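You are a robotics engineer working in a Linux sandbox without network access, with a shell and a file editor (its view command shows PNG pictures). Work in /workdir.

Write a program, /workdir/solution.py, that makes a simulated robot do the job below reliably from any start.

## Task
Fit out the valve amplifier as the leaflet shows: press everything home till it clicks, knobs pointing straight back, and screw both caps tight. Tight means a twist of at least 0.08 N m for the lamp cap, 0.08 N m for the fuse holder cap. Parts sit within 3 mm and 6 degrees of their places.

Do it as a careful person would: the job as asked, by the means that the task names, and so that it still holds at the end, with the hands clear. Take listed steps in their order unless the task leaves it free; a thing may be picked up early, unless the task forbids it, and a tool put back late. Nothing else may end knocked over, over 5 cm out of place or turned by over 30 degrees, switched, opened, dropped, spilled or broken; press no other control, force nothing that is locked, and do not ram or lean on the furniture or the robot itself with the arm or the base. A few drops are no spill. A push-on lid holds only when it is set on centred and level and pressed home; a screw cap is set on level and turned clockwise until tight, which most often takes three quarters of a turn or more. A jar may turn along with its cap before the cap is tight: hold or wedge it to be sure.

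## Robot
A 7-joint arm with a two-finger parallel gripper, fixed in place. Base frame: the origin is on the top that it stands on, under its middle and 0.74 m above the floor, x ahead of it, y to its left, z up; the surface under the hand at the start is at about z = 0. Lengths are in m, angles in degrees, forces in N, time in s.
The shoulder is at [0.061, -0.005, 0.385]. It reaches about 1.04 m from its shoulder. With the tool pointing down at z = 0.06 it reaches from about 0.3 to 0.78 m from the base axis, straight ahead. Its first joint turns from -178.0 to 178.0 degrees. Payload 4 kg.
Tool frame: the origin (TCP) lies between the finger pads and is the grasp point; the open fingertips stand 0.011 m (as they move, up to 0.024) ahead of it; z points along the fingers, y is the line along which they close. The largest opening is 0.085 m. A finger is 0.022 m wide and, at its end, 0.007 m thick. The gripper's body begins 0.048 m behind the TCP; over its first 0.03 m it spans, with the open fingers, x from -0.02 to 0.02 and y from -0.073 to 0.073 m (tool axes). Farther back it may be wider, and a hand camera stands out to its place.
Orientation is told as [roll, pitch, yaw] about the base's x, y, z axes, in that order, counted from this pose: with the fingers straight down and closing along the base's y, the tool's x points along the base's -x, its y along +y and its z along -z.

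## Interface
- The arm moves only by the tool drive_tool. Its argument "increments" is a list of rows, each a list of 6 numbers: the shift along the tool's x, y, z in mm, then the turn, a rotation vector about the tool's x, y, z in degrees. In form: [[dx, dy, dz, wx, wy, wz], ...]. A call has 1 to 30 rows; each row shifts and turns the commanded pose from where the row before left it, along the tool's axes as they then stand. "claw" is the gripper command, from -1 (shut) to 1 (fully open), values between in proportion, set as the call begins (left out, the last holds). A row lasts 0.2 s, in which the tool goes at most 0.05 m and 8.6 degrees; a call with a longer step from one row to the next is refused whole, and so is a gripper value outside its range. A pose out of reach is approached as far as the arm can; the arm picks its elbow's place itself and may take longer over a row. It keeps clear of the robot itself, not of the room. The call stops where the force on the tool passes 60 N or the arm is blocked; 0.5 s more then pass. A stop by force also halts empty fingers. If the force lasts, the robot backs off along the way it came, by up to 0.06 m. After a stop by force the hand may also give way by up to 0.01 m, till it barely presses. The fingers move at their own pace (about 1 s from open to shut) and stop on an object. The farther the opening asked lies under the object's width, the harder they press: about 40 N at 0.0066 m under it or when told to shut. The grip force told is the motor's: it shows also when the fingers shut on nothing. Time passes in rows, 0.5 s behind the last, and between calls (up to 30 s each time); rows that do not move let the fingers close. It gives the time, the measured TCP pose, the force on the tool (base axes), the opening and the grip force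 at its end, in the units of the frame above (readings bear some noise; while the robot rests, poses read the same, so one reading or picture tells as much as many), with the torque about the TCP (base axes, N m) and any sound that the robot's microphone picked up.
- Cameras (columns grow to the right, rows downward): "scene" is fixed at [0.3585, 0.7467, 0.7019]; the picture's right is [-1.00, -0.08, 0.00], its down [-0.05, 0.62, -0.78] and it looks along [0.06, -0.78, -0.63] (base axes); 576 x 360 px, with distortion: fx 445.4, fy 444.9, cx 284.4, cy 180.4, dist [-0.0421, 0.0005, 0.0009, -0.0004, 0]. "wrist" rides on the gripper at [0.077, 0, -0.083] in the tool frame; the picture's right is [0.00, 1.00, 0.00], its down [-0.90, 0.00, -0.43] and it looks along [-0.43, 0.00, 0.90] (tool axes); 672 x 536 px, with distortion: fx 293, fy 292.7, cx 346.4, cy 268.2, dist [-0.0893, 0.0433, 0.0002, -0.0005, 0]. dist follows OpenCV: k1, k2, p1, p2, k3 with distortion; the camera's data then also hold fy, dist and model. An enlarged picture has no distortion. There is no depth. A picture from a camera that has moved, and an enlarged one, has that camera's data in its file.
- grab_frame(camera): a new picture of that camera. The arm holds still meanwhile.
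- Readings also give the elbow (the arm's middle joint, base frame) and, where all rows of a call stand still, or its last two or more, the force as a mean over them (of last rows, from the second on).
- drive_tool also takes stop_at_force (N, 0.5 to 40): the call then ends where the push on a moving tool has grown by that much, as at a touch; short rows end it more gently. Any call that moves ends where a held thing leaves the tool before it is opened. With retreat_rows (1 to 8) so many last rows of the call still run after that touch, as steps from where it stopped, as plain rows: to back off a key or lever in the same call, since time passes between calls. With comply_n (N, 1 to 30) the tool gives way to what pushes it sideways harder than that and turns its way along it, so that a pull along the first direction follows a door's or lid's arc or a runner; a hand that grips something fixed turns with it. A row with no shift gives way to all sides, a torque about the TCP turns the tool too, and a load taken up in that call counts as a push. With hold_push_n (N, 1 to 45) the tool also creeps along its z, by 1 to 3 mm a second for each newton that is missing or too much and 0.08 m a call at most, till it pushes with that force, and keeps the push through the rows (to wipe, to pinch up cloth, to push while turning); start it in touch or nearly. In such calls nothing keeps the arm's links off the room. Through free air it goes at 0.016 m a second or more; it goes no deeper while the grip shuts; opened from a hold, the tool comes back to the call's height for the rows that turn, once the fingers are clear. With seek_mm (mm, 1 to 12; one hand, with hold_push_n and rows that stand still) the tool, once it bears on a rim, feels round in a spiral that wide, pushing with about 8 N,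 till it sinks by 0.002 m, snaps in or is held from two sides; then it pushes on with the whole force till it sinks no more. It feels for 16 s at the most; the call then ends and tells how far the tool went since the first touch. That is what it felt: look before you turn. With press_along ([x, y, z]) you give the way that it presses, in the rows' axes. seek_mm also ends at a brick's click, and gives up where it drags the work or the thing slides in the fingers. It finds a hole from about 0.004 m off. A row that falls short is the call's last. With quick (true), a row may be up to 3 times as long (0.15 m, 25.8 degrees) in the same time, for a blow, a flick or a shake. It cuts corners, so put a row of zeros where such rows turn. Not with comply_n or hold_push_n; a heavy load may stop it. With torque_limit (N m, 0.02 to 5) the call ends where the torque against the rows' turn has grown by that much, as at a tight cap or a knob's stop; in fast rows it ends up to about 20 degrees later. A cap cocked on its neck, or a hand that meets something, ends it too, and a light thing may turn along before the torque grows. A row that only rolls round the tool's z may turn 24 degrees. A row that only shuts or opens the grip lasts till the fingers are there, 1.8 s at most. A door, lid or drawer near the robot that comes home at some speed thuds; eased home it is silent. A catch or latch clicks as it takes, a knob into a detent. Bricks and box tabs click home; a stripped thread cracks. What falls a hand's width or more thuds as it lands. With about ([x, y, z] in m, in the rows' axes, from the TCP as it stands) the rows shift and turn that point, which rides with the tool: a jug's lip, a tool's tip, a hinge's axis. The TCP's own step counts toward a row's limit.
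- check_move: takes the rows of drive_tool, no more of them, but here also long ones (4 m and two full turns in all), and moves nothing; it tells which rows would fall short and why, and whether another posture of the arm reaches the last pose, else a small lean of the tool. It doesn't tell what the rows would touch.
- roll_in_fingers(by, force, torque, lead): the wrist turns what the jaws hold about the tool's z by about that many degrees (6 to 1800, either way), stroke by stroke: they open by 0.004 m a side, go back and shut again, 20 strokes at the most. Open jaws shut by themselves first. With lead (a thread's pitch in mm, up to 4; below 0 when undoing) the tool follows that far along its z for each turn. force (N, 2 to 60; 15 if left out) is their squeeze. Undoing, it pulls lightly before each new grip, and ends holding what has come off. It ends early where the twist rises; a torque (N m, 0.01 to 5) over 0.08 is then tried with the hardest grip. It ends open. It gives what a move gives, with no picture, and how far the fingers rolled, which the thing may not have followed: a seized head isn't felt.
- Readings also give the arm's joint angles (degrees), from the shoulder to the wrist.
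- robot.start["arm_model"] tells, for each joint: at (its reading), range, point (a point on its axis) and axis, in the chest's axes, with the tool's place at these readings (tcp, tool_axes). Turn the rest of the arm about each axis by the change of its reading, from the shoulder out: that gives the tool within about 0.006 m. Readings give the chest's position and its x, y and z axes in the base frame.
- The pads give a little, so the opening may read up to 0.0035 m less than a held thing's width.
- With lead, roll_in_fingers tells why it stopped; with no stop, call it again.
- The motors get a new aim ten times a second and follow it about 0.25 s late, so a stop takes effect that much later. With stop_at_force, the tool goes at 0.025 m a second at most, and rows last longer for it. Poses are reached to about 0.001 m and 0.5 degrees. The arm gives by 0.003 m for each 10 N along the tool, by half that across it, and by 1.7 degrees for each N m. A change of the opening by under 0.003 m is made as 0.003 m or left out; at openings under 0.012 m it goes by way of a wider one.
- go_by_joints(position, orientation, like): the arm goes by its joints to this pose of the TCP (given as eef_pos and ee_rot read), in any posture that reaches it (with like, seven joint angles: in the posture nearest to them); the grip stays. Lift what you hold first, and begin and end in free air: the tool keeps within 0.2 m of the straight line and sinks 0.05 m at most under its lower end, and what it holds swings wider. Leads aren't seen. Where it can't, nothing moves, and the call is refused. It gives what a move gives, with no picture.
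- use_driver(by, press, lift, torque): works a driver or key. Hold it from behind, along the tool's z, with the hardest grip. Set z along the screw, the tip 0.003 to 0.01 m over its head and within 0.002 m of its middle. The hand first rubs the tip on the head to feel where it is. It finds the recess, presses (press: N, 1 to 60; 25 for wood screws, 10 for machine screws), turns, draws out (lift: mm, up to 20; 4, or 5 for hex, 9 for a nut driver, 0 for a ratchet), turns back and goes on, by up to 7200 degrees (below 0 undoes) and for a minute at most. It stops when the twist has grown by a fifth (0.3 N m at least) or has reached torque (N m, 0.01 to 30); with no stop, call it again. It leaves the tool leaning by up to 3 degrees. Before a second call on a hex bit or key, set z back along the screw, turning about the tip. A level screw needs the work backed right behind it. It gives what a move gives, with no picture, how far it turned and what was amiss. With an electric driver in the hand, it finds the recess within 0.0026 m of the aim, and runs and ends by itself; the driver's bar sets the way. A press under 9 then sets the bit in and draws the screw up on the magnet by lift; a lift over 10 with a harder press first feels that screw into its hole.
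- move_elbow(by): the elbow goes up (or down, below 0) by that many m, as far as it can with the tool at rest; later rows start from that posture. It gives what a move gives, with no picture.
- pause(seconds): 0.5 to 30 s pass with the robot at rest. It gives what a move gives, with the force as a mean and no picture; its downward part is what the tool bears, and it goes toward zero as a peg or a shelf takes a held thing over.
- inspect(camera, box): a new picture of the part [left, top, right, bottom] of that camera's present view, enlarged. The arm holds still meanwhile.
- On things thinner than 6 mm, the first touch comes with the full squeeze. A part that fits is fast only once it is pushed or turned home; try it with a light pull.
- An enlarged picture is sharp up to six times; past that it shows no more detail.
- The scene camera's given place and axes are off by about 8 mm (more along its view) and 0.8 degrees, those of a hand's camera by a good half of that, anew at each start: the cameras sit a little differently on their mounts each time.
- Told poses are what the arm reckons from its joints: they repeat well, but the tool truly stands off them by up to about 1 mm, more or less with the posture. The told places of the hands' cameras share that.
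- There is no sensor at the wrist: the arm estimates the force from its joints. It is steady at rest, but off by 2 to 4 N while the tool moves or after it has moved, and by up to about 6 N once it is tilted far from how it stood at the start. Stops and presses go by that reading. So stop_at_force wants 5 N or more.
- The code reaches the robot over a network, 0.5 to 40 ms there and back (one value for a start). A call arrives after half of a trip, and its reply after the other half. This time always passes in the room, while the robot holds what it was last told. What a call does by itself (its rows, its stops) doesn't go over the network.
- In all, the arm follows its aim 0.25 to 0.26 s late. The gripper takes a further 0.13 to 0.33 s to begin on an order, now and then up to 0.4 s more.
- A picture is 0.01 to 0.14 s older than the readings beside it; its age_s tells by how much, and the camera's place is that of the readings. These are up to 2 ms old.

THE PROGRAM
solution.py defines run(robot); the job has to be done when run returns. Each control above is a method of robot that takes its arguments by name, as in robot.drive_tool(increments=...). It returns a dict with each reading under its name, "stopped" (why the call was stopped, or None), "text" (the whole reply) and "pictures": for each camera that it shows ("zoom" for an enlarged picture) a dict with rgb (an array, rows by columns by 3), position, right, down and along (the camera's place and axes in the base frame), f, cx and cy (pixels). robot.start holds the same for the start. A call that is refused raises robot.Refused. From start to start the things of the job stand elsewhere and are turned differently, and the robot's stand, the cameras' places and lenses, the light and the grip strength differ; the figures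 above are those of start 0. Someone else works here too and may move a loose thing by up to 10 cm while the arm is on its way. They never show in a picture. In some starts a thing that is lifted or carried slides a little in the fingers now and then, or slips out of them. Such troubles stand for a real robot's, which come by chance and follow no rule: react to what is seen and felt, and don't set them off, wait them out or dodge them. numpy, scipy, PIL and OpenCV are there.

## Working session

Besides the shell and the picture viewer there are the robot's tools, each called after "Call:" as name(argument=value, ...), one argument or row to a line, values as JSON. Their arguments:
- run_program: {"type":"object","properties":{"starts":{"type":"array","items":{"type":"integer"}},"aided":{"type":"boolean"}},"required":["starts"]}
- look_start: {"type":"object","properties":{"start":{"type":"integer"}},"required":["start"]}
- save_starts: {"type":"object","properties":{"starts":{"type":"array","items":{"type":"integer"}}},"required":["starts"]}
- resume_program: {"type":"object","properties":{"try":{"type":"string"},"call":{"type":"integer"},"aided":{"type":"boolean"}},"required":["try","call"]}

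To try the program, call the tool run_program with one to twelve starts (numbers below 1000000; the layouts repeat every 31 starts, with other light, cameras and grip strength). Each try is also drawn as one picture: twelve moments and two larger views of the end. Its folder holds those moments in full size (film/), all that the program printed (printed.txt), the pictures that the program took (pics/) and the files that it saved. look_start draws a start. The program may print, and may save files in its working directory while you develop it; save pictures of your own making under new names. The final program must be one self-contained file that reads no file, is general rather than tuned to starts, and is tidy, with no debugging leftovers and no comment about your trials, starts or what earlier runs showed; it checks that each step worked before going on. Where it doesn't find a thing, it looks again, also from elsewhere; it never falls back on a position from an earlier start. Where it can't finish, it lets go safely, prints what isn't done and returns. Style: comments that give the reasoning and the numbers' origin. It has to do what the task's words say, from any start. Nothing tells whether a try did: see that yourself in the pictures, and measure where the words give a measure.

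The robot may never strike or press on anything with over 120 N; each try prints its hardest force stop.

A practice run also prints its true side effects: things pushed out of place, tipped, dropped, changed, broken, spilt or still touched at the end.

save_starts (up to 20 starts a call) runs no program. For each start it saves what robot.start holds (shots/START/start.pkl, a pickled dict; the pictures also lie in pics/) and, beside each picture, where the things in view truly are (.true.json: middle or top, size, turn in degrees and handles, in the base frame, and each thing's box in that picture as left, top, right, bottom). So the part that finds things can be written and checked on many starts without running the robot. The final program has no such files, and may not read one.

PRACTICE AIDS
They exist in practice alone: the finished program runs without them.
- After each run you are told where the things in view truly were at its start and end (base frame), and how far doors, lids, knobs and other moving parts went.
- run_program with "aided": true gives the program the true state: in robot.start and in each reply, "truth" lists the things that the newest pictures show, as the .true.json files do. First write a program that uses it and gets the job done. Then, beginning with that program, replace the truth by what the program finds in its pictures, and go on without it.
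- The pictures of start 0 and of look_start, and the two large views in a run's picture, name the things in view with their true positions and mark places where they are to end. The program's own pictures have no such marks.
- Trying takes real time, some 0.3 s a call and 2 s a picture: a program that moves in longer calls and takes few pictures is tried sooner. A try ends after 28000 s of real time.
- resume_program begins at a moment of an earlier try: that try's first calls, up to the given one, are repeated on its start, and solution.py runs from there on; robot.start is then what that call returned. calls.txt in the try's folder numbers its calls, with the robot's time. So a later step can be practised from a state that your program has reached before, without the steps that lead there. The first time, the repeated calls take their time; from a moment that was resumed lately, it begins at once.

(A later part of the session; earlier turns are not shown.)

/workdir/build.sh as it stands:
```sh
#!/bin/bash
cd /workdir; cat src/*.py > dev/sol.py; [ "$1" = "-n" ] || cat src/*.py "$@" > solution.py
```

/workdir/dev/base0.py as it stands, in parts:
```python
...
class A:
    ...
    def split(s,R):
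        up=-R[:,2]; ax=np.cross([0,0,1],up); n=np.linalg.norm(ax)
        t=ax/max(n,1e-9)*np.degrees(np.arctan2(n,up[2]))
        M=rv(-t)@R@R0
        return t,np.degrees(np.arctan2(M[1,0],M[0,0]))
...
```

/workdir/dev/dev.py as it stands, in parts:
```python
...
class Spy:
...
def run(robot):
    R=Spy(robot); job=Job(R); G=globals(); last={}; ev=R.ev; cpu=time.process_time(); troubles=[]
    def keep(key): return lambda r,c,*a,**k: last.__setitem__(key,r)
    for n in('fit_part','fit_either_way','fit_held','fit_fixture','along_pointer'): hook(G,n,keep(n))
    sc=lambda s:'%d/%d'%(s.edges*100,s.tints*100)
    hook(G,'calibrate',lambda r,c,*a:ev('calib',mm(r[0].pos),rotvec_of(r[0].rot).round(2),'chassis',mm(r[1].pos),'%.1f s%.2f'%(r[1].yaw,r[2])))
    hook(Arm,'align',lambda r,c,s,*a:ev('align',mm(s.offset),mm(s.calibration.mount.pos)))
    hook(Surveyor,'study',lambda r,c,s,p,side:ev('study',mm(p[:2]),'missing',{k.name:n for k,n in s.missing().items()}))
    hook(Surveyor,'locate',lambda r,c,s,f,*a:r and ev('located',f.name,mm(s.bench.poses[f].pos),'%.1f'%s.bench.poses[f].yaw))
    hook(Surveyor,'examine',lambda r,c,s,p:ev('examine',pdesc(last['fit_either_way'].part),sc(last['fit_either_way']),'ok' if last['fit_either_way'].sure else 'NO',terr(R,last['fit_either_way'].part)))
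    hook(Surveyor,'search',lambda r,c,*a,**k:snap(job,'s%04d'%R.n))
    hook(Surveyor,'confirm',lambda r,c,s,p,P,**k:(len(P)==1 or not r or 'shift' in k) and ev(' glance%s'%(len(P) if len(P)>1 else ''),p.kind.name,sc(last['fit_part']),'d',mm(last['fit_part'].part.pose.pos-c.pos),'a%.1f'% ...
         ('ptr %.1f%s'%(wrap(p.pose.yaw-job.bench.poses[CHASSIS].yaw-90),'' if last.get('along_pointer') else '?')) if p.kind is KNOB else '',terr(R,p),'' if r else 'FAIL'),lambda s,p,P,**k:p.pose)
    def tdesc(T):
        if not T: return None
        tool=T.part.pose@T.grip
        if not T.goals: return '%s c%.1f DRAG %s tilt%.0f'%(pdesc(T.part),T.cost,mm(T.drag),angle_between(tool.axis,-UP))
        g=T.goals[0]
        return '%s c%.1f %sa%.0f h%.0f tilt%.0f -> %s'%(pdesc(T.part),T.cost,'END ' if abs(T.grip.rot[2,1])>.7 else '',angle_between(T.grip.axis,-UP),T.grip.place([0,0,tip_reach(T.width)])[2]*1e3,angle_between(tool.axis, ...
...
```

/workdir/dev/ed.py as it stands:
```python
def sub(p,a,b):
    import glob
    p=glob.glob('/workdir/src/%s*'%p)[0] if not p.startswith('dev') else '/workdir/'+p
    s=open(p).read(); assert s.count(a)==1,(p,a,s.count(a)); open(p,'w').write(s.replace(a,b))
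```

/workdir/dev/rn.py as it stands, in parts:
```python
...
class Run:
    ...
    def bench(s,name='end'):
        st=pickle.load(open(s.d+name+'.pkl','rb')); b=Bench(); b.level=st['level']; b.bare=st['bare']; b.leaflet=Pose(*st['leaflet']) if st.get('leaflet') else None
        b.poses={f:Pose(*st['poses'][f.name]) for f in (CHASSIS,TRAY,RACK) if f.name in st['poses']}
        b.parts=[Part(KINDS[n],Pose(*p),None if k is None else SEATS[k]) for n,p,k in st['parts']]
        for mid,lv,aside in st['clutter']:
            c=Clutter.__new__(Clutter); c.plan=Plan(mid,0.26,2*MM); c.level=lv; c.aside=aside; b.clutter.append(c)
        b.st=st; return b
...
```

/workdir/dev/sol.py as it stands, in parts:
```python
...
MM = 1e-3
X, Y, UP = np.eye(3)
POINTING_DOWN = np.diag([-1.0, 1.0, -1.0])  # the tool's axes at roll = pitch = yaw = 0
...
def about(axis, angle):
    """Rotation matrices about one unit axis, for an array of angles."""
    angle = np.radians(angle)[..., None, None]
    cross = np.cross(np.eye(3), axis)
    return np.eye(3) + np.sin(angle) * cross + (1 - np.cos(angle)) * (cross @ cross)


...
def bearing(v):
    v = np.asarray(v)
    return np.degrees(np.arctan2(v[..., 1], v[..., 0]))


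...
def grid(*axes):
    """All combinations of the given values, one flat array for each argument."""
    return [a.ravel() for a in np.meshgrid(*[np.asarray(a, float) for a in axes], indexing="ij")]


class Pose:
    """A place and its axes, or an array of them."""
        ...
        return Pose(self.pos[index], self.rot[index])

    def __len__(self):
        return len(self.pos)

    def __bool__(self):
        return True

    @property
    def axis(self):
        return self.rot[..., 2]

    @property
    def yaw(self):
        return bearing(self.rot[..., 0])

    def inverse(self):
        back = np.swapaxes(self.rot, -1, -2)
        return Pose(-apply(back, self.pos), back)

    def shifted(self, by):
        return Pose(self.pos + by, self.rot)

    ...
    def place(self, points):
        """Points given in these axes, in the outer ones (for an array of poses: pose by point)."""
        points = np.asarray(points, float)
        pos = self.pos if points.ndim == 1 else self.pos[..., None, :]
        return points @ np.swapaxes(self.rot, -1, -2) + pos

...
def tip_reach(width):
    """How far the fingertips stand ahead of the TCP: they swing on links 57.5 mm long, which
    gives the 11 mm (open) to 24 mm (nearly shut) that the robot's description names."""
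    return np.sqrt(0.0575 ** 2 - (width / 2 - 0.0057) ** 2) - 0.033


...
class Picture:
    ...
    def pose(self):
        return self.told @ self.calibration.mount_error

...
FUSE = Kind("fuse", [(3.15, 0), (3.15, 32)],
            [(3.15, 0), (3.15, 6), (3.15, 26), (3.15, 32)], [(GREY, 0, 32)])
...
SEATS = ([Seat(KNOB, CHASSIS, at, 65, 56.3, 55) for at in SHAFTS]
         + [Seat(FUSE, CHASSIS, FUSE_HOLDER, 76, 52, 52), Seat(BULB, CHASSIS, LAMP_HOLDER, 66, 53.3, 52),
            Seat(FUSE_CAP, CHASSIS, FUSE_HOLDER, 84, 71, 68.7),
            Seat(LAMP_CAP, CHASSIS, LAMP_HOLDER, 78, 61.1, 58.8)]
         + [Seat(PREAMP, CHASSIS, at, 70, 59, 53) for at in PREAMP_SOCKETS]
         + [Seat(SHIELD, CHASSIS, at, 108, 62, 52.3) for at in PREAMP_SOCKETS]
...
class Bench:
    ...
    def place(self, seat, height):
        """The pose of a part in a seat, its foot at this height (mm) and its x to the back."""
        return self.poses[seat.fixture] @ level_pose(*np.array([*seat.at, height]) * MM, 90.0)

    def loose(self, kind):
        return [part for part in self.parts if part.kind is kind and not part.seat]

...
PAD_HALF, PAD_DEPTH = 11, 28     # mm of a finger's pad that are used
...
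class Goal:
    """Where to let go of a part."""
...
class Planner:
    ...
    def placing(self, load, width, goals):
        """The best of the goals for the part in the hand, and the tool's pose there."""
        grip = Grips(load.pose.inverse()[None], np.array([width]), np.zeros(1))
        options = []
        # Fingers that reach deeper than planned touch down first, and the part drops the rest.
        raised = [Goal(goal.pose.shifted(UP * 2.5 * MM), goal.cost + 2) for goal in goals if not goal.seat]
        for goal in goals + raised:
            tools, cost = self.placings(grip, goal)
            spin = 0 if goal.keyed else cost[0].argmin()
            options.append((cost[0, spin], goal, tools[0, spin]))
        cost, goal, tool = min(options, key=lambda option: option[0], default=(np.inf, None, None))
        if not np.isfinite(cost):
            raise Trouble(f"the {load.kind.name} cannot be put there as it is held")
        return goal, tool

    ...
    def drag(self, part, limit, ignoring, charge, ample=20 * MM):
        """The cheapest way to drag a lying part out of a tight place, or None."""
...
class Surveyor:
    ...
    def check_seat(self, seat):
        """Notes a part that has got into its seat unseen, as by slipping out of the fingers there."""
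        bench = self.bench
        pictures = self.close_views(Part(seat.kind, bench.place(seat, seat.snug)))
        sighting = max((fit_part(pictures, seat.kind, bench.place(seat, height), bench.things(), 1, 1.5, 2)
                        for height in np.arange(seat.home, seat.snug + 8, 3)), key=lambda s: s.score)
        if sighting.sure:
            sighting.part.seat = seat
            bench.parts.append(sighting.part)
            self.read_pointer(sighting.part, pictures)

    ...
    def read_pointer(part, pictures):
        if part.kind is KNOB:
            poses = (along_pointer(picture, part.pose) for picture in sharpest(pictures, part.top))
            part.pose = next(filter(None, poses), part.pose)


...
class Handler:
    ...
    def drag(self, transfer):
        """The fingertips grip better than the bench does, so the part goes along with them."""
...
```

View /workdir/view/b.png

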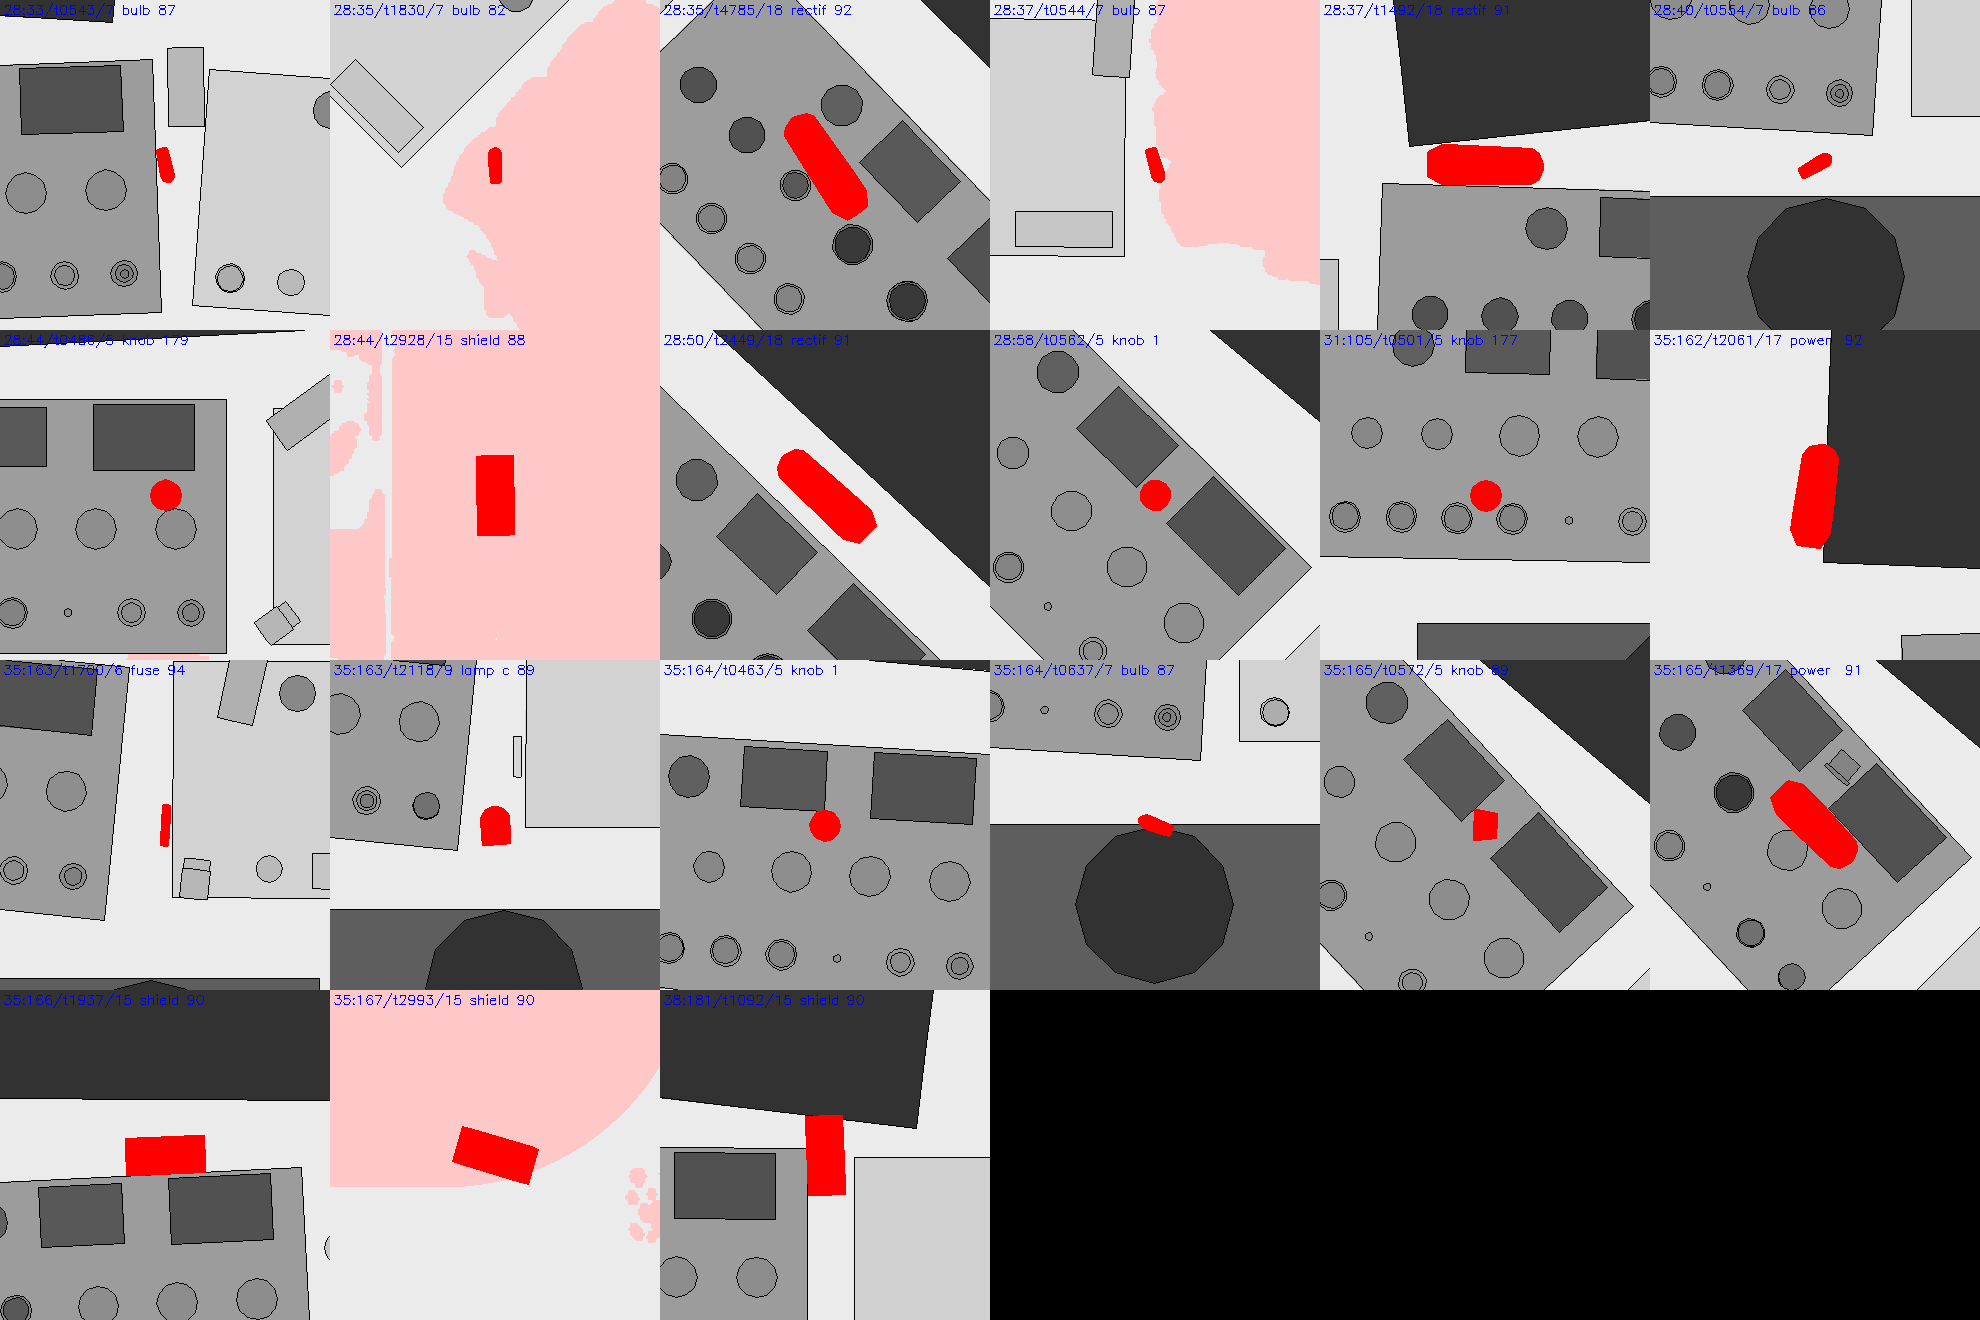

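```bash
cd /workdir/dev; grep -n "\.sure" ../src/*.py *.py | cut -c1-140; python3 - <<'E'
from ed import sub
sub('57','''    @property
    def sure(self):
        """Whether a part is where it was expected. Fits to empty sockets reach about 0.35."""
        return self.certainty > 0.42
''','''    def proves(self, seat):
        """Whether a part is where it was expected. Fits to empty sockets reach about 0.35. The mouth of
        the fuse holder is much like a fuse's end and reaches 0.45, against 0.7 with a fuse in it."""
        return self.certainty > (0.58 if seat and seat.kind is FUSE else 0.42)
''')
sub('70','''        if sighting.sure:
            sighting.part.seat = seat''','''        if sighting.proves(seat):
            sighting.part.seat = seat''')
sub('70','''        if sighting.sure:
            part.pose = sighting.part.pose
            self.read_pointer(part, pictures)
        return sighting.sure''','''        if there := sighting.proves(part.seat):
            part.pose = sighting.part.pose
            self.read_pointer(part, pictures)
        return there''')
sub('65','''        raised = [Goal(goal.pose.shifted(UP * 2.5 * MM), goal.cost + 2) for goal in goals if not goal.seat]
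''','''        raised = [Goal(goal.pose.shifted(UP * drop * MM), goal.cost + drop ** 2 / 3)
                  for goal in goals if not goal.seat for drop in (2.5, 7, 14)]
''')
E
sed -i "s/last\['fit_either_way'\].sure/last['fit_either_way'].certainty>0.46/" dev.py; cd ..; ./build.sh -n; cd dev; cat > k8.py <<'E'
from rn import *
from p2 import tdesc
import sol
def mk(share_w):
    def saddles(part):
        kind = part.kind
        width = round(share_w * kind.radius) * MM
        share, pitch, roll, flip = grid((0.2,0.35, 0.5, 0.65,0.8), (0, -15, 15,-30,30), (0, -7, 7), (0, 180))
        over = (np.sqrt(kind.radius ** 2 - (width / 2 / MM) ** 2) + PAD_HALF * np.abs(np.sin(np.radians(pitch)))) * MM
        crest = Pose(part.pose.place(np.outer(share, UP) * kind.length * MM), about(UP, bearing(part.pose.axis) + flip) @ about(X, roll))
        tips = crest @ Pose(np.outer(over, UP), POINTING_DOWN @ about(Y, pitch))
        return tips @ Pose(-UP * tip_reach(width)), width
    return saddles
for a in open('stuck.txt').read().split():
    r,name,k=a.split('/'); b=Run(r).bench(name); p=b.loose(SEATS[int(k)].kind)[0]; pl=Planner(b); out=[]
    for w in (1.2,0.6,0):
        sol.saddles=mk(w); out.append(tdesc(pl.drag(p,40,None,9.5)))
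    print(a,p.kind.name,out)
E
python3 k8.py
```

```text
../src/70_survey.py:219:        if sighting.sure:
../src/70_survey.py:227:        if sighting.sure:
../src/70_survey.py:230:        return sighting.sure
clean_036.py:2326:        if sighting.sure:
clean_036.py:2334:        if sighting.sure:
clean_036.py:2337:        return sighting.sure
dev.py:58:    hook(Surveyor,'examine',lambda r,c,s,p:ev('examine',pdesc(last['fit_either_way'].part),sc(last['fit_either_way']),'ok' if last
sol.py:2326:        if sighting.sure:
sol.py:2334:        if sighting.sure:
sol.py:2337:        return sighting.sure
sol_old.py:2162:        if sighting.sure:
sol_old.py:2165:        return sighting.sure
sol_old.py:2313:        if sighting.sure:
28:33/t0543/7 bulb [None, None, None]
28:35/t1830/7 bulb [None, None, None]
28:35/t4785/18 rectifier [None, 'rectifier c12.2 DRAG [104.  60.] tilt0', 'rectifier c10.6 DRAG [95. 55.] tilt0']
28:37/t0544/7 bulb [None, None, None]
28:37/t1492/18 rectifier [None, None, None]
28:40/t0554/7 bulb [None, None, None]
28:44/t0486/5 knob [None, None, None]
28:44/t2928/15 shield [None, None, None]
28:50/t2449/18 rectifier [None, None, None]
28:58/t0562/5 knob [None, None, None]
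31:105/t0501/5 knob [None, None, None]
35:162/t2061/17 power valve [None, None, 'power valve c14.3 DRAG [-56.  32.] tilt17']
35:163/t1700/6 fuse [None, None, None]
35:163/t2118/9 lamp cap [None, None, None]
35:164/t0463/5 knob [None, None, None]
35:164/t0637/7 bulb [None, None, None]
35:165/t0572/5 knob [None, None, None]
35:165/t1369/17 power valve [None, None, None]
35:166/t1937/15 shield [None, None, None]
35:167/t2993/15 shield [None, None, None]
38:181/t1092/15 shield [None, None, None]
```

```bash
cd /workdir; ./build.sh dev/dev.py; python3 -c "import ast;ast.parse(open('solution.py').read())"; grep -c "def experiment" solution.py; df -h /workdir | tail -1
```

```text
0
/dev/vda        252G   18G   64G  22% /
```

Call:
run_program(
  starts=[182,183,184,185,186,187,188,189],
)

```text
start 182: the program ran to its end; ended at 1520 s after 972 calls; force stops 0; side effects: none; picture: runs/039_start182/film.png
truly, at the start (base frame, m): amplifier chassis middle [0.417, 0.021, 0.057], turned -135.0 degrees; preamp valve middle [0.648, 0.37, 0.01], turned 99.0 degrees; valve shield middle [0.335, -0.265, 0.014], turned -121.0 degrees; preamp valve middle [0.696, 0.336, 0.01], turned 27.0 degrees; valve shield middle [0.247, -0.295, 0.02], turned -104.0 degrees; preamp valve middle [0.566, 0.229, 0.041], turned -135.0 degrees; valve shield middle [0.25, -0.383, 0.014], turned 139.0 degrees; power valve middle [0.694, 0.27, 0.05], turned -135.0 degrees; power valve middle [0.652, 0.228, 0.05], turned -135.0 degrees; rectifier valve middle [0.609, 0.185, 0.055], turned -135.0 degrees; amplifier knob middle [0.204, -0.217, 0.017], turned -170.0 degrees; amplifier knob middle [0.161, -0.261, 0.017], turned -85.0 degrees; amplifier knob middle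 [0.209, -0.151, 0.017], turned -145.0 degrees; amplifier knob middle [0.166, -0.195, 0.017], turned -105.0 degrees; amplifier knob middle [0.122, -0.239, 0.017], turned 170.0 degrees; pilot bulb middle [0.142, -0.293, 0.013], turned 129.0 degrees
truly, at the end (base frame, m): amplifier chassis middle [0.417, 0.021, 0.057], turned -135.0 degrees; valve shield middle [0.522, 0.129, 0.083], turned -30.0 degrees; valve shield middle [0.444, 0.051, 0.083], turned 135.0 degrees; valve shield middle [0.483, 0.09, 0.083], turned 45.0 degrees; power valve middle [0.354, -0.039, 0.094], turned -150.0 degrees; power valve middle [0.398, 0.005, 0.094], turned 165.0 degrees; rectifier valve middle [0.31, -0.083, 0.099], turned -150.0 degrees; amplifier knob middle [0.323, 0.023, 0.064], turned -134.0 degrees; amplifier knob middle [0.354, 0.054, 0.064], turned -131.0 degrees; amplifier knob middle [0.416, 0.117, 0.064], turned -134.0 degrees; amplifier knob middle [0.385, 0.086, 0.064], turned -135.0 degrees; amplifier knob middle [0.448, 0.148, 0.064], turned -134.0 degrees; amplifier knob middle [0.479, 0.179, 0.064], turned -134.0 degrees; lamp cap middle [0.288, -0.012, 0.073], turned -90.0 degrees; fuse holder cap middle [0.255, -0.045, 0.079], turned -104.0 degrees; knob board middle [0.187, -0.209, 0.01], turned -135.0 degrees
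done 19 t1520 cpu90 calls 972 rss 512 2 troubles 247:the part slipped out of the fingers | 702:the part slipped out of the fingers

start 183: the program ran to its end; ended at 1174 s after 750 calls; force stops 0; side effects: none; picture: runs/039_start183/film.png
truly, at the start (base frame, m): amplifier chassis middle [0.28, 0.21, 0.057], turned -90.0 degrees; preamp valve middle [0.238, 0.582, 0.041], turned -90.0 degrees; valve shield middle [0.369, -0.054, 0.022], turned 150.0 degrees; preamp valve middle [0.238, 0.522, 0.041], turned -90.0 degrees; valve shield middle [0.348, -0.115, 0.039], turned -90.0 degrees; preamp valve middle [0.226, 0.417, 0.011], turned 166.0 degrees; valve shield middle [0.348, -0.18, 0.039], turned -90.0 degrees; power valve middle [0.3, 0.582, 0.05], turned -90.0 degrees; power valve middle [0.3, 0.522, 0.05], turned -90.0 degrees; rectifier valve middle [0.3, 0.462, 0.055], turned -90.0 degrees; amplifier knob middle [0.298, -0.047, 0.017], turned -70.0 degrees; amplifier knob middle [0.298, -0.109, 0.017], turned -125.0 degrees; amplifier knob middle [0.298, -0.171, 0.017], turned -40.0 degrees; amplifier knob middle [0.255, -0.059, 0.017], turned -100.0 degrees; amplifier knob middle [0.255, -0.121, 0.017], turned -60.0 degrees; amplifier knob middle [0.255, -0.183, 0.017], turned -145.0 degrees
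truly, at the end (base frame, m): amplifier chassis middle [0.28, 0.21, 0.057], turned -90.0 degrees; valve shield middle [0.278, 0.25, 0.083], turned 1.0 degrees; valve shield middle [0.278, 0.36, 0.083], turned 16.0 degrees; valve shield middle [0.278, 0.305, 0.083], turned -135.0 degrees; power valve middle [0.278, 0.185, 0.094], turned -145.0 degrees; power valve middle [0.278, 0.123, 0.094], turned -105.0 degrees; rectifier valve middle [0.277, 0.06, 0.099], turned -165.0 degrees; amplifier knob middle [0.212, 0.145, 0.064], turned -90.0 degrees; amplifier knob middle [0.212, 0.277, 0.064], turned -90.0 degrees; amplifier knob middle [0.212, 0.233, 0.064], turned -90.0 degrees; amplifier knob middle [0.212, 0.189, 0.064], turned -91.0 degrees; amplifier knob middle [0.212, 0.365, 0.064], turned -92.0 degrees; amplifier knob middle [0.212, 0.321, 0.064], turned -91.0 degrees; lamp cap middle [0.212, 0.095, 0.073], turned -45.0 degrees; fuse holder cap middle [0.212, 0.048, 0.079], turned -45.0 degrees; knob board middle [0.28, -0.115, 0.01], turned -90.0 degrees
done 19 t1174 cpu61 calls 750 rss 483 1 troubles 663:the shield has shifted

start 184: the program ran to its end; ended at 1093 s after 736 calls; force stops 0; side effects: none; picture: runs/039_start184/film.png
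truly, at the start (base frame, m): amplifier chassis middle [0.28, 0.21, 0.057], turned -90.0 degrees; preamp valve middle [0.238, 0.582, 0.041], turned -90.0 degrees; valve shield middle [0.51, -0.083, 0.014], turned -8.0 degrees; preamp valve middle [0.238, 0.522, 0.041], turned -90.0 degrees; valve shield middle [0.384, -0.002, 0.014], turned 88.0 degrees; preamp valve middle [0.238, 0.462, 0.041], turned -90.0 degrees; valve shield middle [0.348, -0.18, 0.039], turned -90.0 degrees; power valve middle [0.3, 0.582, 0.05], turned -90.0 degrees; power valve middle [0.3, 0.522, 0.05], turned -90.0 degrees; rectifier valve middle [0.3, 0.462, 0.055], turned -90.0 degrees; amplifier knob middle [0.298, -0.047, 0.017], turned -70.0 degrees; amplifier knob middle [0.298, -0.109, 0.017], turned -125.0 degrees; amplifier knob middle [0.298, -0.171, 0.017], turned -40.0 degrees; amplifier knob middle [0.255, -0.059, 0.017], turned -100.0 degrees; amplifier knob middle [0.255, -0.121, 0.017], turned -60.0 degrees; amplifier knob middle [0.255, -0.183, 0.017], turned -145.0 degrees
truly, at the end (base frame, m): amplifier chassis middle [0.28, 0.21, 0.057], turned -90.0 degrees; valve shield middle [0.278, 0.25, 0.083], turned 135.0 degrees; valve shield middle [0.278, 0.305, 0.083], turned 99.0 degrees; valve shield middle [0.278, 0.36, 0.083], turned -105.0 degrees; power valve middle [0.278, 0.123, 0.094], turned -98.0 degrees; power valve middle [0.278, 0.185, 0.094], turned -105.0 degrees; rectifier valve middle [0.278, 0.06, 0.099], turned -165.0 degrees; amplifier knob middle [0.212, 0.189, 0.064], turned -89.0 degrees; amplifier knob middle [0.212, 0.365, 0.064], turned -89.0 degrees; amplifier knob middle [0.212, 0.321, 0.064], turned -90.0 degrees; amplifier knob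 middle [0.212, 0.145, 0.064], turned -91.0 degrees; amplifier knob middle [0.212, 0.233, 0.064], turned -90.0 degrees; amplifier knob middle [0.212, 0.277, 0.064], turned -89.0 degrees; lamp cap middle [0.212, 0.095, 0.073], turned -45.0 degrees; fuse holder cap middle [0.212, 0.048, 0.079], turned -45.0 degrees; knob board middle [0.28, -0.115, 0.01], turned -90.0 degrees
done 19 t1093 cpu46 calls 736 rss 438 0 troubles

start 185: the program ran to its end; ended at 1262 s after 792 calls; force stops 0; side effects: none; picture: runs/039_start185/film.png
truly, at the start (base frame, m): amplifier chassis middle [0.408, 0.011, 0.057], turned -133.0 degrees; preamp valve middle [0.65, 0.314, 0.041], turned -135.0 degrees; valve shield middle [0.281, -0.211, 0.039], turned -135.0 degrees; preamp valve middle [0.651, 0.369, 0.01], turned 61.0 degrees; valve shield middle [0.236, -0.257, 0.039], turned -135.0 degrees; preamp valve middle [0.54, 0.269, 0.01], turned 141.0 degrees; valve shield middle [0.184, -0.331, 0.022], turned -3.0 degrees; power valve middle [0.694, 0.27, 0.05], turned -135.0 degrees; power valve middle [0.652, 0.228, 0.05], turned -135.0 degrees; rectifier valve middle [0.609, 0.185, 0.055], turned -135.0 degrees; amplifier knob middle [0.248, -0.173, 0.017], turned -115.0 degrees; amplifier knob middle [0.204, -0.217, 0.017], turned -170.0 degrees; amplifier knob middle [0.161, -0.261, 0.017], turned -85.0 degrees; amplifier knob middle [0.209, -0.151, 0.017], turned -145.0 degrees; amplifier knob middle [0.166, -0.195, 0.017], turned -105.0 degrees; amplifier knob middle [0.122, -0.239, 0.017], turned 170.0 degrees
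truly, at the end (base frame, m): amplifier chassis middle [0.408, 0.011, 0.057], turned -133.0 degrees; valve shield middle [0.472, 0.081, 0.083], turned -73.0 degrees; valve shield middle [0.509, 0.122, 0.083], turned -70.0 degrees; valve shield middle [0.434, 0.041, 0.083], turned -58.0 degrees; power valve middle [0.348, -0.052, 0.094], turned -178.0 degrees; power valve middle [0.39, -0.006, 0.094], turned -43.0 degrees; rectifier valve middle [0.304, -0.098, 0.099], turned -148.0 degrees; amplifier knob middle [0.314, 0.009, 0.064], turned -133.0 degrees; amplifier knob middle [0.374, 0.074, 0.064], turned -132.0 degrees; amplifier knob middle [0.434, 0.138, 0.064], turned -133.0 degrees; amplifier knob middle [0.344, 0.042, 0.064], turned -134.0 degrees; amplifier knob middle [0.404, 0.106, 0.064], turned -131.0 degrees; amplifier knob middle [0.464, 0.17, 0.064], turned -132.0 degrees; lamp cap middle [0.28, -0.027, 0.073], turned -6.0 degrees; fuse holder cap middle [0.248, -0.062, 0.079], turned -118.0 degrees; knob board middle [0.188, -0.208, 0.01], turned -135.0 degrees
done 19 t1262 cpu67 calls 792 rss 522 0 troubles

start 186: the program ran to its end; ended at 1188 s after 762 calls; force stops 0; side effects: none; picture: runs/039_start186/film.png
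truly, at the start (base frame, m): amplifier chassis middle [0.356, -0.034, 0.057], turned -135.0 degrees; preamp valve middle [0.588, 0.245, 0.041], turned -136.0 degrees; valve shield middle [0.211, -0.281, 0.039], turned -135.0 degrees; preamp valve middle [0.543, 0.267, 0.011], turned -145.0 degrees; valve shield middle [0.162, -0.332, 0.022], turned 73.0 degrees; preamp valve middle [0.502, 0.161, 0.041], turned -136.0 degrees; valve shield middle [0.125, -0.384, 0.022], turned -146.0 degrees; power valve middle [0.631, 0.201, 0.05], turned -136.0 degrees; power valve middle [0.588, 0.159, 0.05], turned -136.0 degrees; rectifier valve middle [0.545, 0.117, 0.055], turned -136.0 degrees; amplifier knob middle [0.178, -0.244, 0.017], turned -115.0 degrees; amplifier knob middle [0.134, -0.288, 0.017], turned -170.0 degrees; amplifier knob middle [0.09, -0.332, 0.017], turned -85.0 degrees; amplifier knob middle [0.139, -0.222, 0.017], turned -145.0 degrees; amplifier knob middle [0.095, -0.266, 0.017], turned -105.0 degrees; amplifier knob middle [0.051, -0.31, 0.017], turned 170.0 degrees
truly, at the end (base frame, m): amplifier chassis middle [0.356, -0.034, 0.057], turned -135.0 degrees; valve shield middle [0.461, 0.073, 0.083], turned -30.0 degrees; preamp valve middle [0.383, -0.004, 0.081], turned -104.0 degrees; valve shield middle [0.422, 0.034, 0.083], turned -45.0 degrees; valve shield middle [0.383, -0.005, 0.083], turned 105.0 degrees; power valve middle [0.293, -0.094, 0.094], turned -151.0 degrees; power valve middle [0.336, -0.05, 0.094], turned 135.0 degrees; rectifier valve middle [0.248, -0.138, 0.099], turned 150.0 degrees; amplifier knob middle [0.262, -0.032, 0.064], turned -134.0 degrees; amplifier knob middle [0.293, -0.001, 0.064], turned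 -133.0 degrees; amplifier knob middle [0.324, 0.03, 0.064], turned -134.0 degrees; amplifier knob middle [0.355, 0.061, 0.064], turned -136.0 degrees; amplifier knob middle [0.418, 0.123, 0.064], turned -136.0 degrees; amplifier knob middle [0.386, 0.092, 0.064], turned -135.0 degrees; lamp cap middle [0.226, -0.067, 0.073], turned -90.0 degrees; fuse holder cap middle [0.193, -0.1, 0.079], turned -75.0 degrees
done 19 t1188 cpu62 calls 762 rss 468 0 troubles

start 187: the program ran to its end; ended at 1234 s after 785 calls; force stops 0; side effects: none; picture: runs/039_start187/film.png
truly, at the start (base frame, m): amplifier chassis middle [0.28, 0.21, 0.057], turned -90.0 degrees; preamp valve middle [0.24, 0.586, 0.041], turned -93.0 degrees; valve shield middle [0.434, -0.108, 0.014], turned -59.0 degrees; preamp valve middle [0.194, 0.597, 0.01], turned 158.0 degrees; valve shield middle [0.348, -0.115, 0.039], turned -90.0 degrees; preamp valve middle [0.186, 0.504, 0.011], turned 62.0 degrees; valve shield middle [0.348, -0.18, 0.039], turned -90.0 degrees; power valve middle [0.302, 0.583, 0.05], turned -93.0 degrees; power valve middle [0.299, 0.523, 0.05], turned -93.0 degrees; rectifier valve middle [0.295, 0.463, 0.055], turned -93.0 degrees; amplifier knob middle [0.298, -0.047, 0.017], turned -70.0 degrees; amplifier knob middle [0.298, -0.109, 0.017], turned -125.0 degrees; amplifier knob middle [0.298, -0.171, 0.017], turned -40.0 degrees; amplifier knob middle [0.255, -0.059, 0.017], turned -100.0 degrees; amplifier knob middle [0.255, -0.121, 0.017], turned -60.0 degrees; amplifier knob middle [0.255, -0.183, 0.017], turned -145.0 degrees
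truly, at the end (base frame, m): amplifier chassis middle [0.28, 0.21, 0.057], turned -90.0 degrees; valve shield middle [0.278, 0.25, 0.083], turned 16.0 degrees; valve shield middle [0.278, 0.36, 0.083], turned -33.0 degrees; valve shield middle [0.278, 0.305, 0.083], turned 30.0 degrees; power valve middle [0.278, 0.123, 0.094], turned -120.0 degrees; power valve middle [0.278, 0.185, 0.094], turned -149.0 degrees; rectifier valve middle [0.278, 0.06, 0.099], turned -165.0 degrees; amplifier knob middle [0.212, 0.145, 0.064], turned -90.0 degrees; amplifier knob middle [0.212, 0.189, 0.064], turned -89.0 degrees; amplifier knob middle [0.212, 0.277, 0.064], turned -91.0 degrees; amplifier knob middle [0.212, 0.233, 0.064], turned -89.0 degrees; amplifier knob middle [0.212, 0.321, 0.064], turned -90.0 degrees; amplifier knob middle [0.212, 0.365, 0.064], turned -90.0 degrees; lamp cap middle [0.212, 0.095, 0.073], turned -45.0 degrees; fuse holder cap middle [0.212, 0.048, 0.079], turned -45.0 degrees; knob board middle [0.28, -0.115, 0.01], turned -90.0 degrees
done 19 t1234 cpu61 calls 785 rss 482 0 troubles

start 188: the program ran to its end; ended at 1475 s after 943 calls; force stops 0; side effects: none; picture: runs/039_start188/film.png
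truly, at the start (base frame, m): amplifier chassis middle [0.274, 0.21, 0.057], turned -88.0 degrees; preamp valve middle [0.238, 0.582, 0.041], turned -90.0 degrees; valve shield middle [0.35, -0.021, 0.022], turned -178.0 degrees; preamp valve middle [0.189, 0.516, 0.01], turned -162.0 degrees; valve shield middle [0.34, -0.118, 0.039], turned -94.0 degrees; preamp valve middle [0.238, 0.462, 0.041], turned -90.0 degrees; valve shield middle [0.336, -0.182, 0.039], turned -94.0 degrees; power valve middle [0.3, 0.582, 0.05], turned -90.0 degrees; power valve middle [0.3, 0.522, 0.05], turned -90.0 degrees; rectifier valve middle [0.3, 0.462, 0.055], turned -90.0 degrees; amplifier knob middle [0.295, -0.046, 0.017], turned -74.0 degrees; amplifier knob middle [0.291, -0.108, 0.017], turned -129.0 degrees; amplifier knob middle [0.287, -0.17, 0.017], turned -44.0 degrees; amplifier knob middle [0.252, -0.055, 0.017], turned -104.0 degrees; amplifier knob middle [0.247, -0.117, 0.017], turned -64.0 degrees; amplifier knob middle [0.243, -0.179, 0.017], turned -149.0 degrees
truly, at the end (base frame, m): amplifier chassis middle [0.274, 0.21, 0.057], turned -88.0 degrees; valve shield middle [0.27, 0.25, 0.083], turned -122.0 degrees; valve shield middle [0.268, 0.305, 0.083], turned -13.0 degrees; valve shield middle [0.266, 0.36, 0.083], turned 47.0 degrees; power valve middle [0.275, 0.123, 0.094], turned -118.0 degrees; power valve middle [0.272, 0.185, 0.094], turned -163.0 degrees; rectifier valve middle [0.276, 0.06, 0.099], turned -153.0 degrees; amplifier knob middle [0.206, 0.186, 0.064], turned -88.0 degrees; amplifier knob middle [0.2, 0.362, 0.064], turned -88.0 degrees; amplifier knob middle [0.202, 0.318, 0.064], turned -87.0 degrees; amplifier knob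 middle [0.208, 0.142, 0.064], turned -88.0 degrees; amplifier knob middle [0.205, 0.23, 0.064], turned -86.0 degrees; amplifier knob middle [0.203, 0.274, 0.064], turned -87.0 degrees; lamp cap middle [0.21, 0.092, 0.073], turned -43.0 degrees; fuse holder cap middle [0.211, 0.045, 0.079], turned -43.0 degrees; knob board middle [0.273, -0.113, 0.01], turned -94.0 degrees
done 19 t1475 cpu87 calls 943 rss 483 3 troubles 278:the bulb is not where it should be | 778:the shield is not where it should be | 833:the shield is not where it should be

start 189: the program ran to its end; ended at 1260 s after 849 calls; force stops 0; side effects: none; picture: runs/039_start189/film.png
truly, at the start (base frame, m): amplifier chassis middle [0.27, 0.267, 0.057], turned -92.0 degrees; preamp valve middle [0.226, 0.634, 0.041], turned -83.0 degrees; valve shield middle [0.348, 0.0, 0.039], turned -90.0 degrees; preamp valve middle [0.232, 0.574, 0.041], turned -83.0 degrees; valve shield middle [0.347, -0.052, 0.022], turned 127.0 degrees; preamp valve middle [0.239, 0.515, 0.041], turned -83.0 degrees; valve shield middle [0.362, -0.113, 0.022], turned -110.0 degrees; power valve middle [0.287, 0.641, 0.05], turned -83.0 degrees; power valve middle [0.294, 0.582, 0.05], turned -83.0 degrees; rectifier valve middle [0.301, 0.522, 0.055], turned -83.0 degrees; amplifier knob middle [0.298, 0.003, 0.017], turned -70.0 degrees; amplifier knob middle [0.298, -0.059, 0.017], turned -125.0 degrees; amplifier knob middle [0.298, -0.121, 0.017], turned -40.0 degrees; amplifier knob middle [0.255, -0.009, 0.017], turned -100.0 degrees; amplifier knob middle [0.255, -0.071, 0.017], turned -60.0 degrees; amplifier knob middle [0.255, -0.133, 0.017], turned -145.0 degrees
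truly, at the end (base frame, m): amplifier chassis middle [0.27, 0.267, 0.057], turned -92.0 degrees; valve shield middle [0.273, 0.417, 0.083], turned -106.0 degrees; valve shield middle [0.271, 0.362, 0.083], turned -1.0 degrees; valve shield middle [0.27, 0.307, 0.083], turned -170.0 degrees; power valve middle [0.266, 0.18, 0.094], turned -137.0 degrees; power valve middle [0.267, 0.242, 0.094], turned -2.0 degrees; rectifier valve middle [0.264, 0.117, 0.099], turned -107.0 degrees; amplifier knob middle [0.2, 0.204, 0.064], turned -92.0 degrees; amplifier knob middle [0.203, 0.292, 0.064], turned -91.0 degrees; amplifier knob middle [0.204, 0.336, 0.064], turned -93.0 degrees; amplifier knob middle [0.202, 0.248, 0.064], turned -91.0 degrees; amplifier knob middle [0.206, 0.38, 0.064], turned -94.0 degrees; amplifier knob middle [0.207, 0.424, 0.064], turned -91.0 degrees; lamp cap middle [0.199, 0.155, 0.073], turned -62.0 degrees; fuse holder cap middle [0.197, 0.108, 0.079], turned -32.0 degrees; knob board middle [0.28, -0.065, 0.01], turned -90.0 degrees
done 19 t1260 cpu65 calls 849 rss 455 2 troubles 625:the shield is not where it should be | 661:the fingers met something
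```

```bash
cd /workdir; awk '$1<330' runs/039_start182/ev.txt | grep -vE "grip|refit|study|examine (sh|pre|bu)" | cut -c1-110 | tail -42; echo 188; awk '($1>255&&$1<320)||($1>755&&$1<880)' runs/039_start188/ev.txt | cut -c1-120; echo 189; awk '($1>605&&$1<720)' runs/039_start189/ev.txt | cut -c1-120
```

```text
175 t307  inserted foot (0.1 -0.3 54.2) clicks 1
178 t310  glance knob 91/82 d (0.2 -0.0 -0.5) a1.4 z54.3 ptr 1.4  
178 t310 == seat 2 knob
178 t310 PLAN knob (160 -260 16) up0 c0.3 a0 h3 tilt0 -> seat cpu0
183 t320  glance knob 75/23 d (0.4 0.2 -0.0) a0.1 z7.6 ptr 49.9  
192 t335  held 50/27 d (0.1 -0.5 -6.9) a1.3 spin66.1 TAKEN 
201 t342  trued by -29.9 left None
203 t345  inserted foot (0.8 -0.7 42.8) clicks 0
206 t348  glance knob 95/80 d (-0.0 1.3 -0.3) a1.6 z54.5 ptr -111.5  
215 t360  top press True
216 t360  glance knob 79/86 d (0.1 0.6 0.6) a0.4 z55.4 ptr -111.6  
216 t360 PLAN knob (416 117 64) up2 c0.0 a0 h0 tilt2 -> seat cpu0
219 t363  glance knob 80/82 d (-0.5 -0.3 -0.0) a0.1 z55.4 ptr -111.5  
224 t370 HEARD pop
227 t375  held 94/63 d (-0.2 -0.5 -1.0) a0.3 spin-0.8 TAKEN 
232 t379  trued by 0.0 left 0.3
234 t381  inserted foot (0.2 0.4 54.3) clicks 1
237 t384  glance knob 94/72 d (-0.3 -0.2 -0.4) a2.5 z54.4 ptr -0.1  
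237 t384 == seat 3 knob
237 t384 PLAN knob (204 -216 16) up0 c0.3 a8 h3 tilt8 -> seat cpu0
241 t390  glance knob 88/78 d (0.6 -0.2 -0.0) a0.1 z7.7 ptr -35.2  
247 t399 HEARD thud
247 t399 STOP stopped in row 10: the held thing left the tool; the commanded pose is now the measured one
247 t399 TROUBLE the part slipped out of the fingers
278 t443 examine knob (463 -292 8) up1 63/49 ok 
278 t443 PLAN knob (209 -150 16) up2 c0.5 a15 h7 tilt16 -> seat cpu0
282 t450  glance knob 85/60 d (-0.4 -0.3 -0.0) a0.1 z7.7 ptr -9.7  
290 t460  held 93/30 d (-0.1 0.2 -0.1) a0.4 spin-0.6 TAKEN 
295 t464  trued by 0.0 left -0.3
298 t468  inserted foot (0.6 -0.1 54.8) clicks 1
301 t471  glance knob 94/62 d (-0.0 0.0 -0.5) a1.4 z54.2 ptr 0.5  
301 t471 == seat 4 knob
301 t471 PLAN knob (463 -292 8) up1 c2.8 a37 h10 tilt38 -> seat cpu1
305 t480  glance knob 81/23 d (-0.4 -0.2 -0.0) a0.1 z-0.7 ptr 24.3  
313 t494  held 95/45 d (0.2 -0.2 0.9) a2.0 spin-4.2 TAKEN 
318 t506 STOP stopped in row 2: it sank and bears again, or is held from two sides; the commanded pose is now 
319 t506  trued by 0.0 left 0.0
322 t510  inserted foot (-0.4 0.7 54.9) clicks 1
325 t513  glance knob 88/24 d (-0.4 0.6 -0.2) a1.9 z54.5 ptr 1.9  
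325 t513 == seat 5 knob
325 t513 PLAN knob (264 -113 9) LY46/91 c8.9 a135 h10 tilt44 -> lay cpu1
329 t519  glance knob 73/16 d (0.1 0.8 -0.0) a0.9 z9.9 ptr 5.1?  
188
257 t376  held 81/33 d (1.3 1.3 0.4) a3.0  TAKEN 
257 t376  inserted foot (1.4 1.1 59.6) clicks 0
260 t379  glance fuse 81/73 d (-0.2 -0.2 -0.8) a1.1 z51.1   
260 t379 == seat 7 bulb
260 t379 PLAN bulb (196 -206 12) LY-29/89 c11.4 DRAG (45.0 0.0 0.0) tilt15 cpu3
266 t393  glance bulb 15/0 d (2.2 -0.6 0.0) a0.6 z12.0   FAIL
278 t418  glance3 bulb 15/0 d (-1.3 -0.4 0.5) a2.2 z12.0   FAIL
278 t418 TROUBLE the bulb is not where it should be
297 t443 study (196.8 -206.2) missing {'bulb': 1}
312 t473 examine bulb (181 -246 4) LY-18/88 66/79 ok 
312 t473 PLAN bulb (181 -246 4) LY-18/88 c8.8 a90 h12 tilt2 -> lay cpu3
317 t486  glance bulb 84/88 d (0.3 0.5 -0.0) a0.3 z4.0   
759 t1193  top press True
759 t1193 == seat 15 shield
759 t1193 PLAN shield (350 -21 21) LY172/89 c4.9 a105 h24 tilt16 -> lay cpu2
764 t1206  glance shield 15/0 d (-2.4 2.3 0.0) a6.9 z21.5   FAIL
778 t1235  glance3 shield 13/0 d (-4.0 -1.9 0.1) a4.2 z21.5   FAIL
778 t1235 TROUBLE the shield is not where it should be
796 t1253 study (350.1 -21.4) missing {'shield': 1}
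805 t1267 examine shield (353 7 14) LY-178/90 62/79 ok 
805 t1267 PLAN shield (353 7 14) LY-178/90 c9.4 END a90 h31 tilt15 -> lay cpu2
810 t1283  glance shield 51/64 d (0.5 -1.0 -0.0) a0.1 z14.3   
813 t1287  sound dz0.0 tool0.1
814 t1288  grip w61.6/62.0 f42 off (-0.3 0.1 0.0)
823 t1303  glance shield 11/0 d (-4.8 -3.4 0.3) a6.4 z15.3   FAIL
833 t1318  glance3 shield 19/4 d (-5.9 -2.4 -0.0) a0.5 z15.3   FAIL
833 t1318 TROUBLE the shield is not where it should be
849 t1335 study (449.9 -90.2) missing {'shield': 1}
858 t1349 examine shield (425 -103 13) LY-60/89 57/82 ok 
858 t1349 PLAN shield (425 -103 13) LY-60/89 c2.1 a37 h32 tilt52 -> seat cpu0
862 t1357  glance shield 49/84 d (0.9 -0.5 -0.1) a0.8 z13.6   
865 t1361  sound dz0.0 tool-0.1
866 t1362  grip w28.4/29.0 f42 off (-0.0 0.1 0.0)
870 t1371  held 79/73 d (0.3 0.4 -0.6) a0.3  TAKEN 
871 t1371  refit s0.56 (-0.1 0.6 0.0) 0.14
877 t1381  inserted foot (-0.2 0.2 51.7) clicks 1
879 t1384 == seat 16 power valve
879 t1384 PLAN power valve (299 521 49) up0 c0.2 a0 h41 tilt0 -> seat cpu0
189
610 t910  top press True
610 t910 == seat 14 shield
610 t910 PLAN shield (361 -114 21) LY-95/90 c3.6 a60 h32 tilt30 -> seat cpu1
615 t920  glance shield 35/1 d (-5.6 1.5 -0.0) a5.0 z22.0   FAIL
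625 t932  glance3 shield 25/4 d (-1.6 -4.4 -1.9) a5.3 z22.0   FAIL
625 t932 TROUBLE the shield is not where it should be
642 t947 study (361.6 -114.1) missing {'shield': 1}
653 t970 examine shield (575 -120 13) LY-94/90 83/75 ok 
653 t970 PLAN shield (575 -120 13) LY-94/90 c1.7 a37 h28 tilt53 -> seat cpu0
658 t980  glance shield 83/77 d (-0.2 0.7 -0.0) a0.1 z13.0   
661 t984 TROUBLE the fingers met something
679 t1000 study (574.6 -136.0) missing {}
679 t1000 PLAN shield (349 -51 21) LY118/90 c4.1 a90 h32 tilt0 -> lay cpu1
683 t1007  glance shield 83/78 d (0.5 0.1 -0.2) a0.1 z21.8   
686 t1010  sound dz0.0 tool0.1
687 t1012  grip w27.6/29.0 f41 off (-0.2 -0.6 -0.1)
692 t1024  held 84/67 d (0.1 -0.2 -0.8) a0.1  TAKEN 
697 t1029  glance shield 80/87 d (-0.1 0.3 -0.2) a0.3 z12.6   
697 t1029 PLAN shield (449 -89 12) LY-60/90 c2.0 a45 h28 tilt45 -> seat cpu1
701 t1034  glance shield 91/7 d (-0.6 1.1 0.2) a0.1 z12.8   
704 t1038  sound dz0.0 tool-0.4
705 t1039  grip w27.6/29.0 f41 off (0.2 -0.1 -0.5)
711 t1054  held 85/80 d (-0.3 -0.1 0.5) a0.9  TAKEN 
712 t1054  refit s0.79 (-0.1 0.3 0.0) -0.05
718 t1064  inserted foot (-0.6 -0.1 51.7) clicks 0
```

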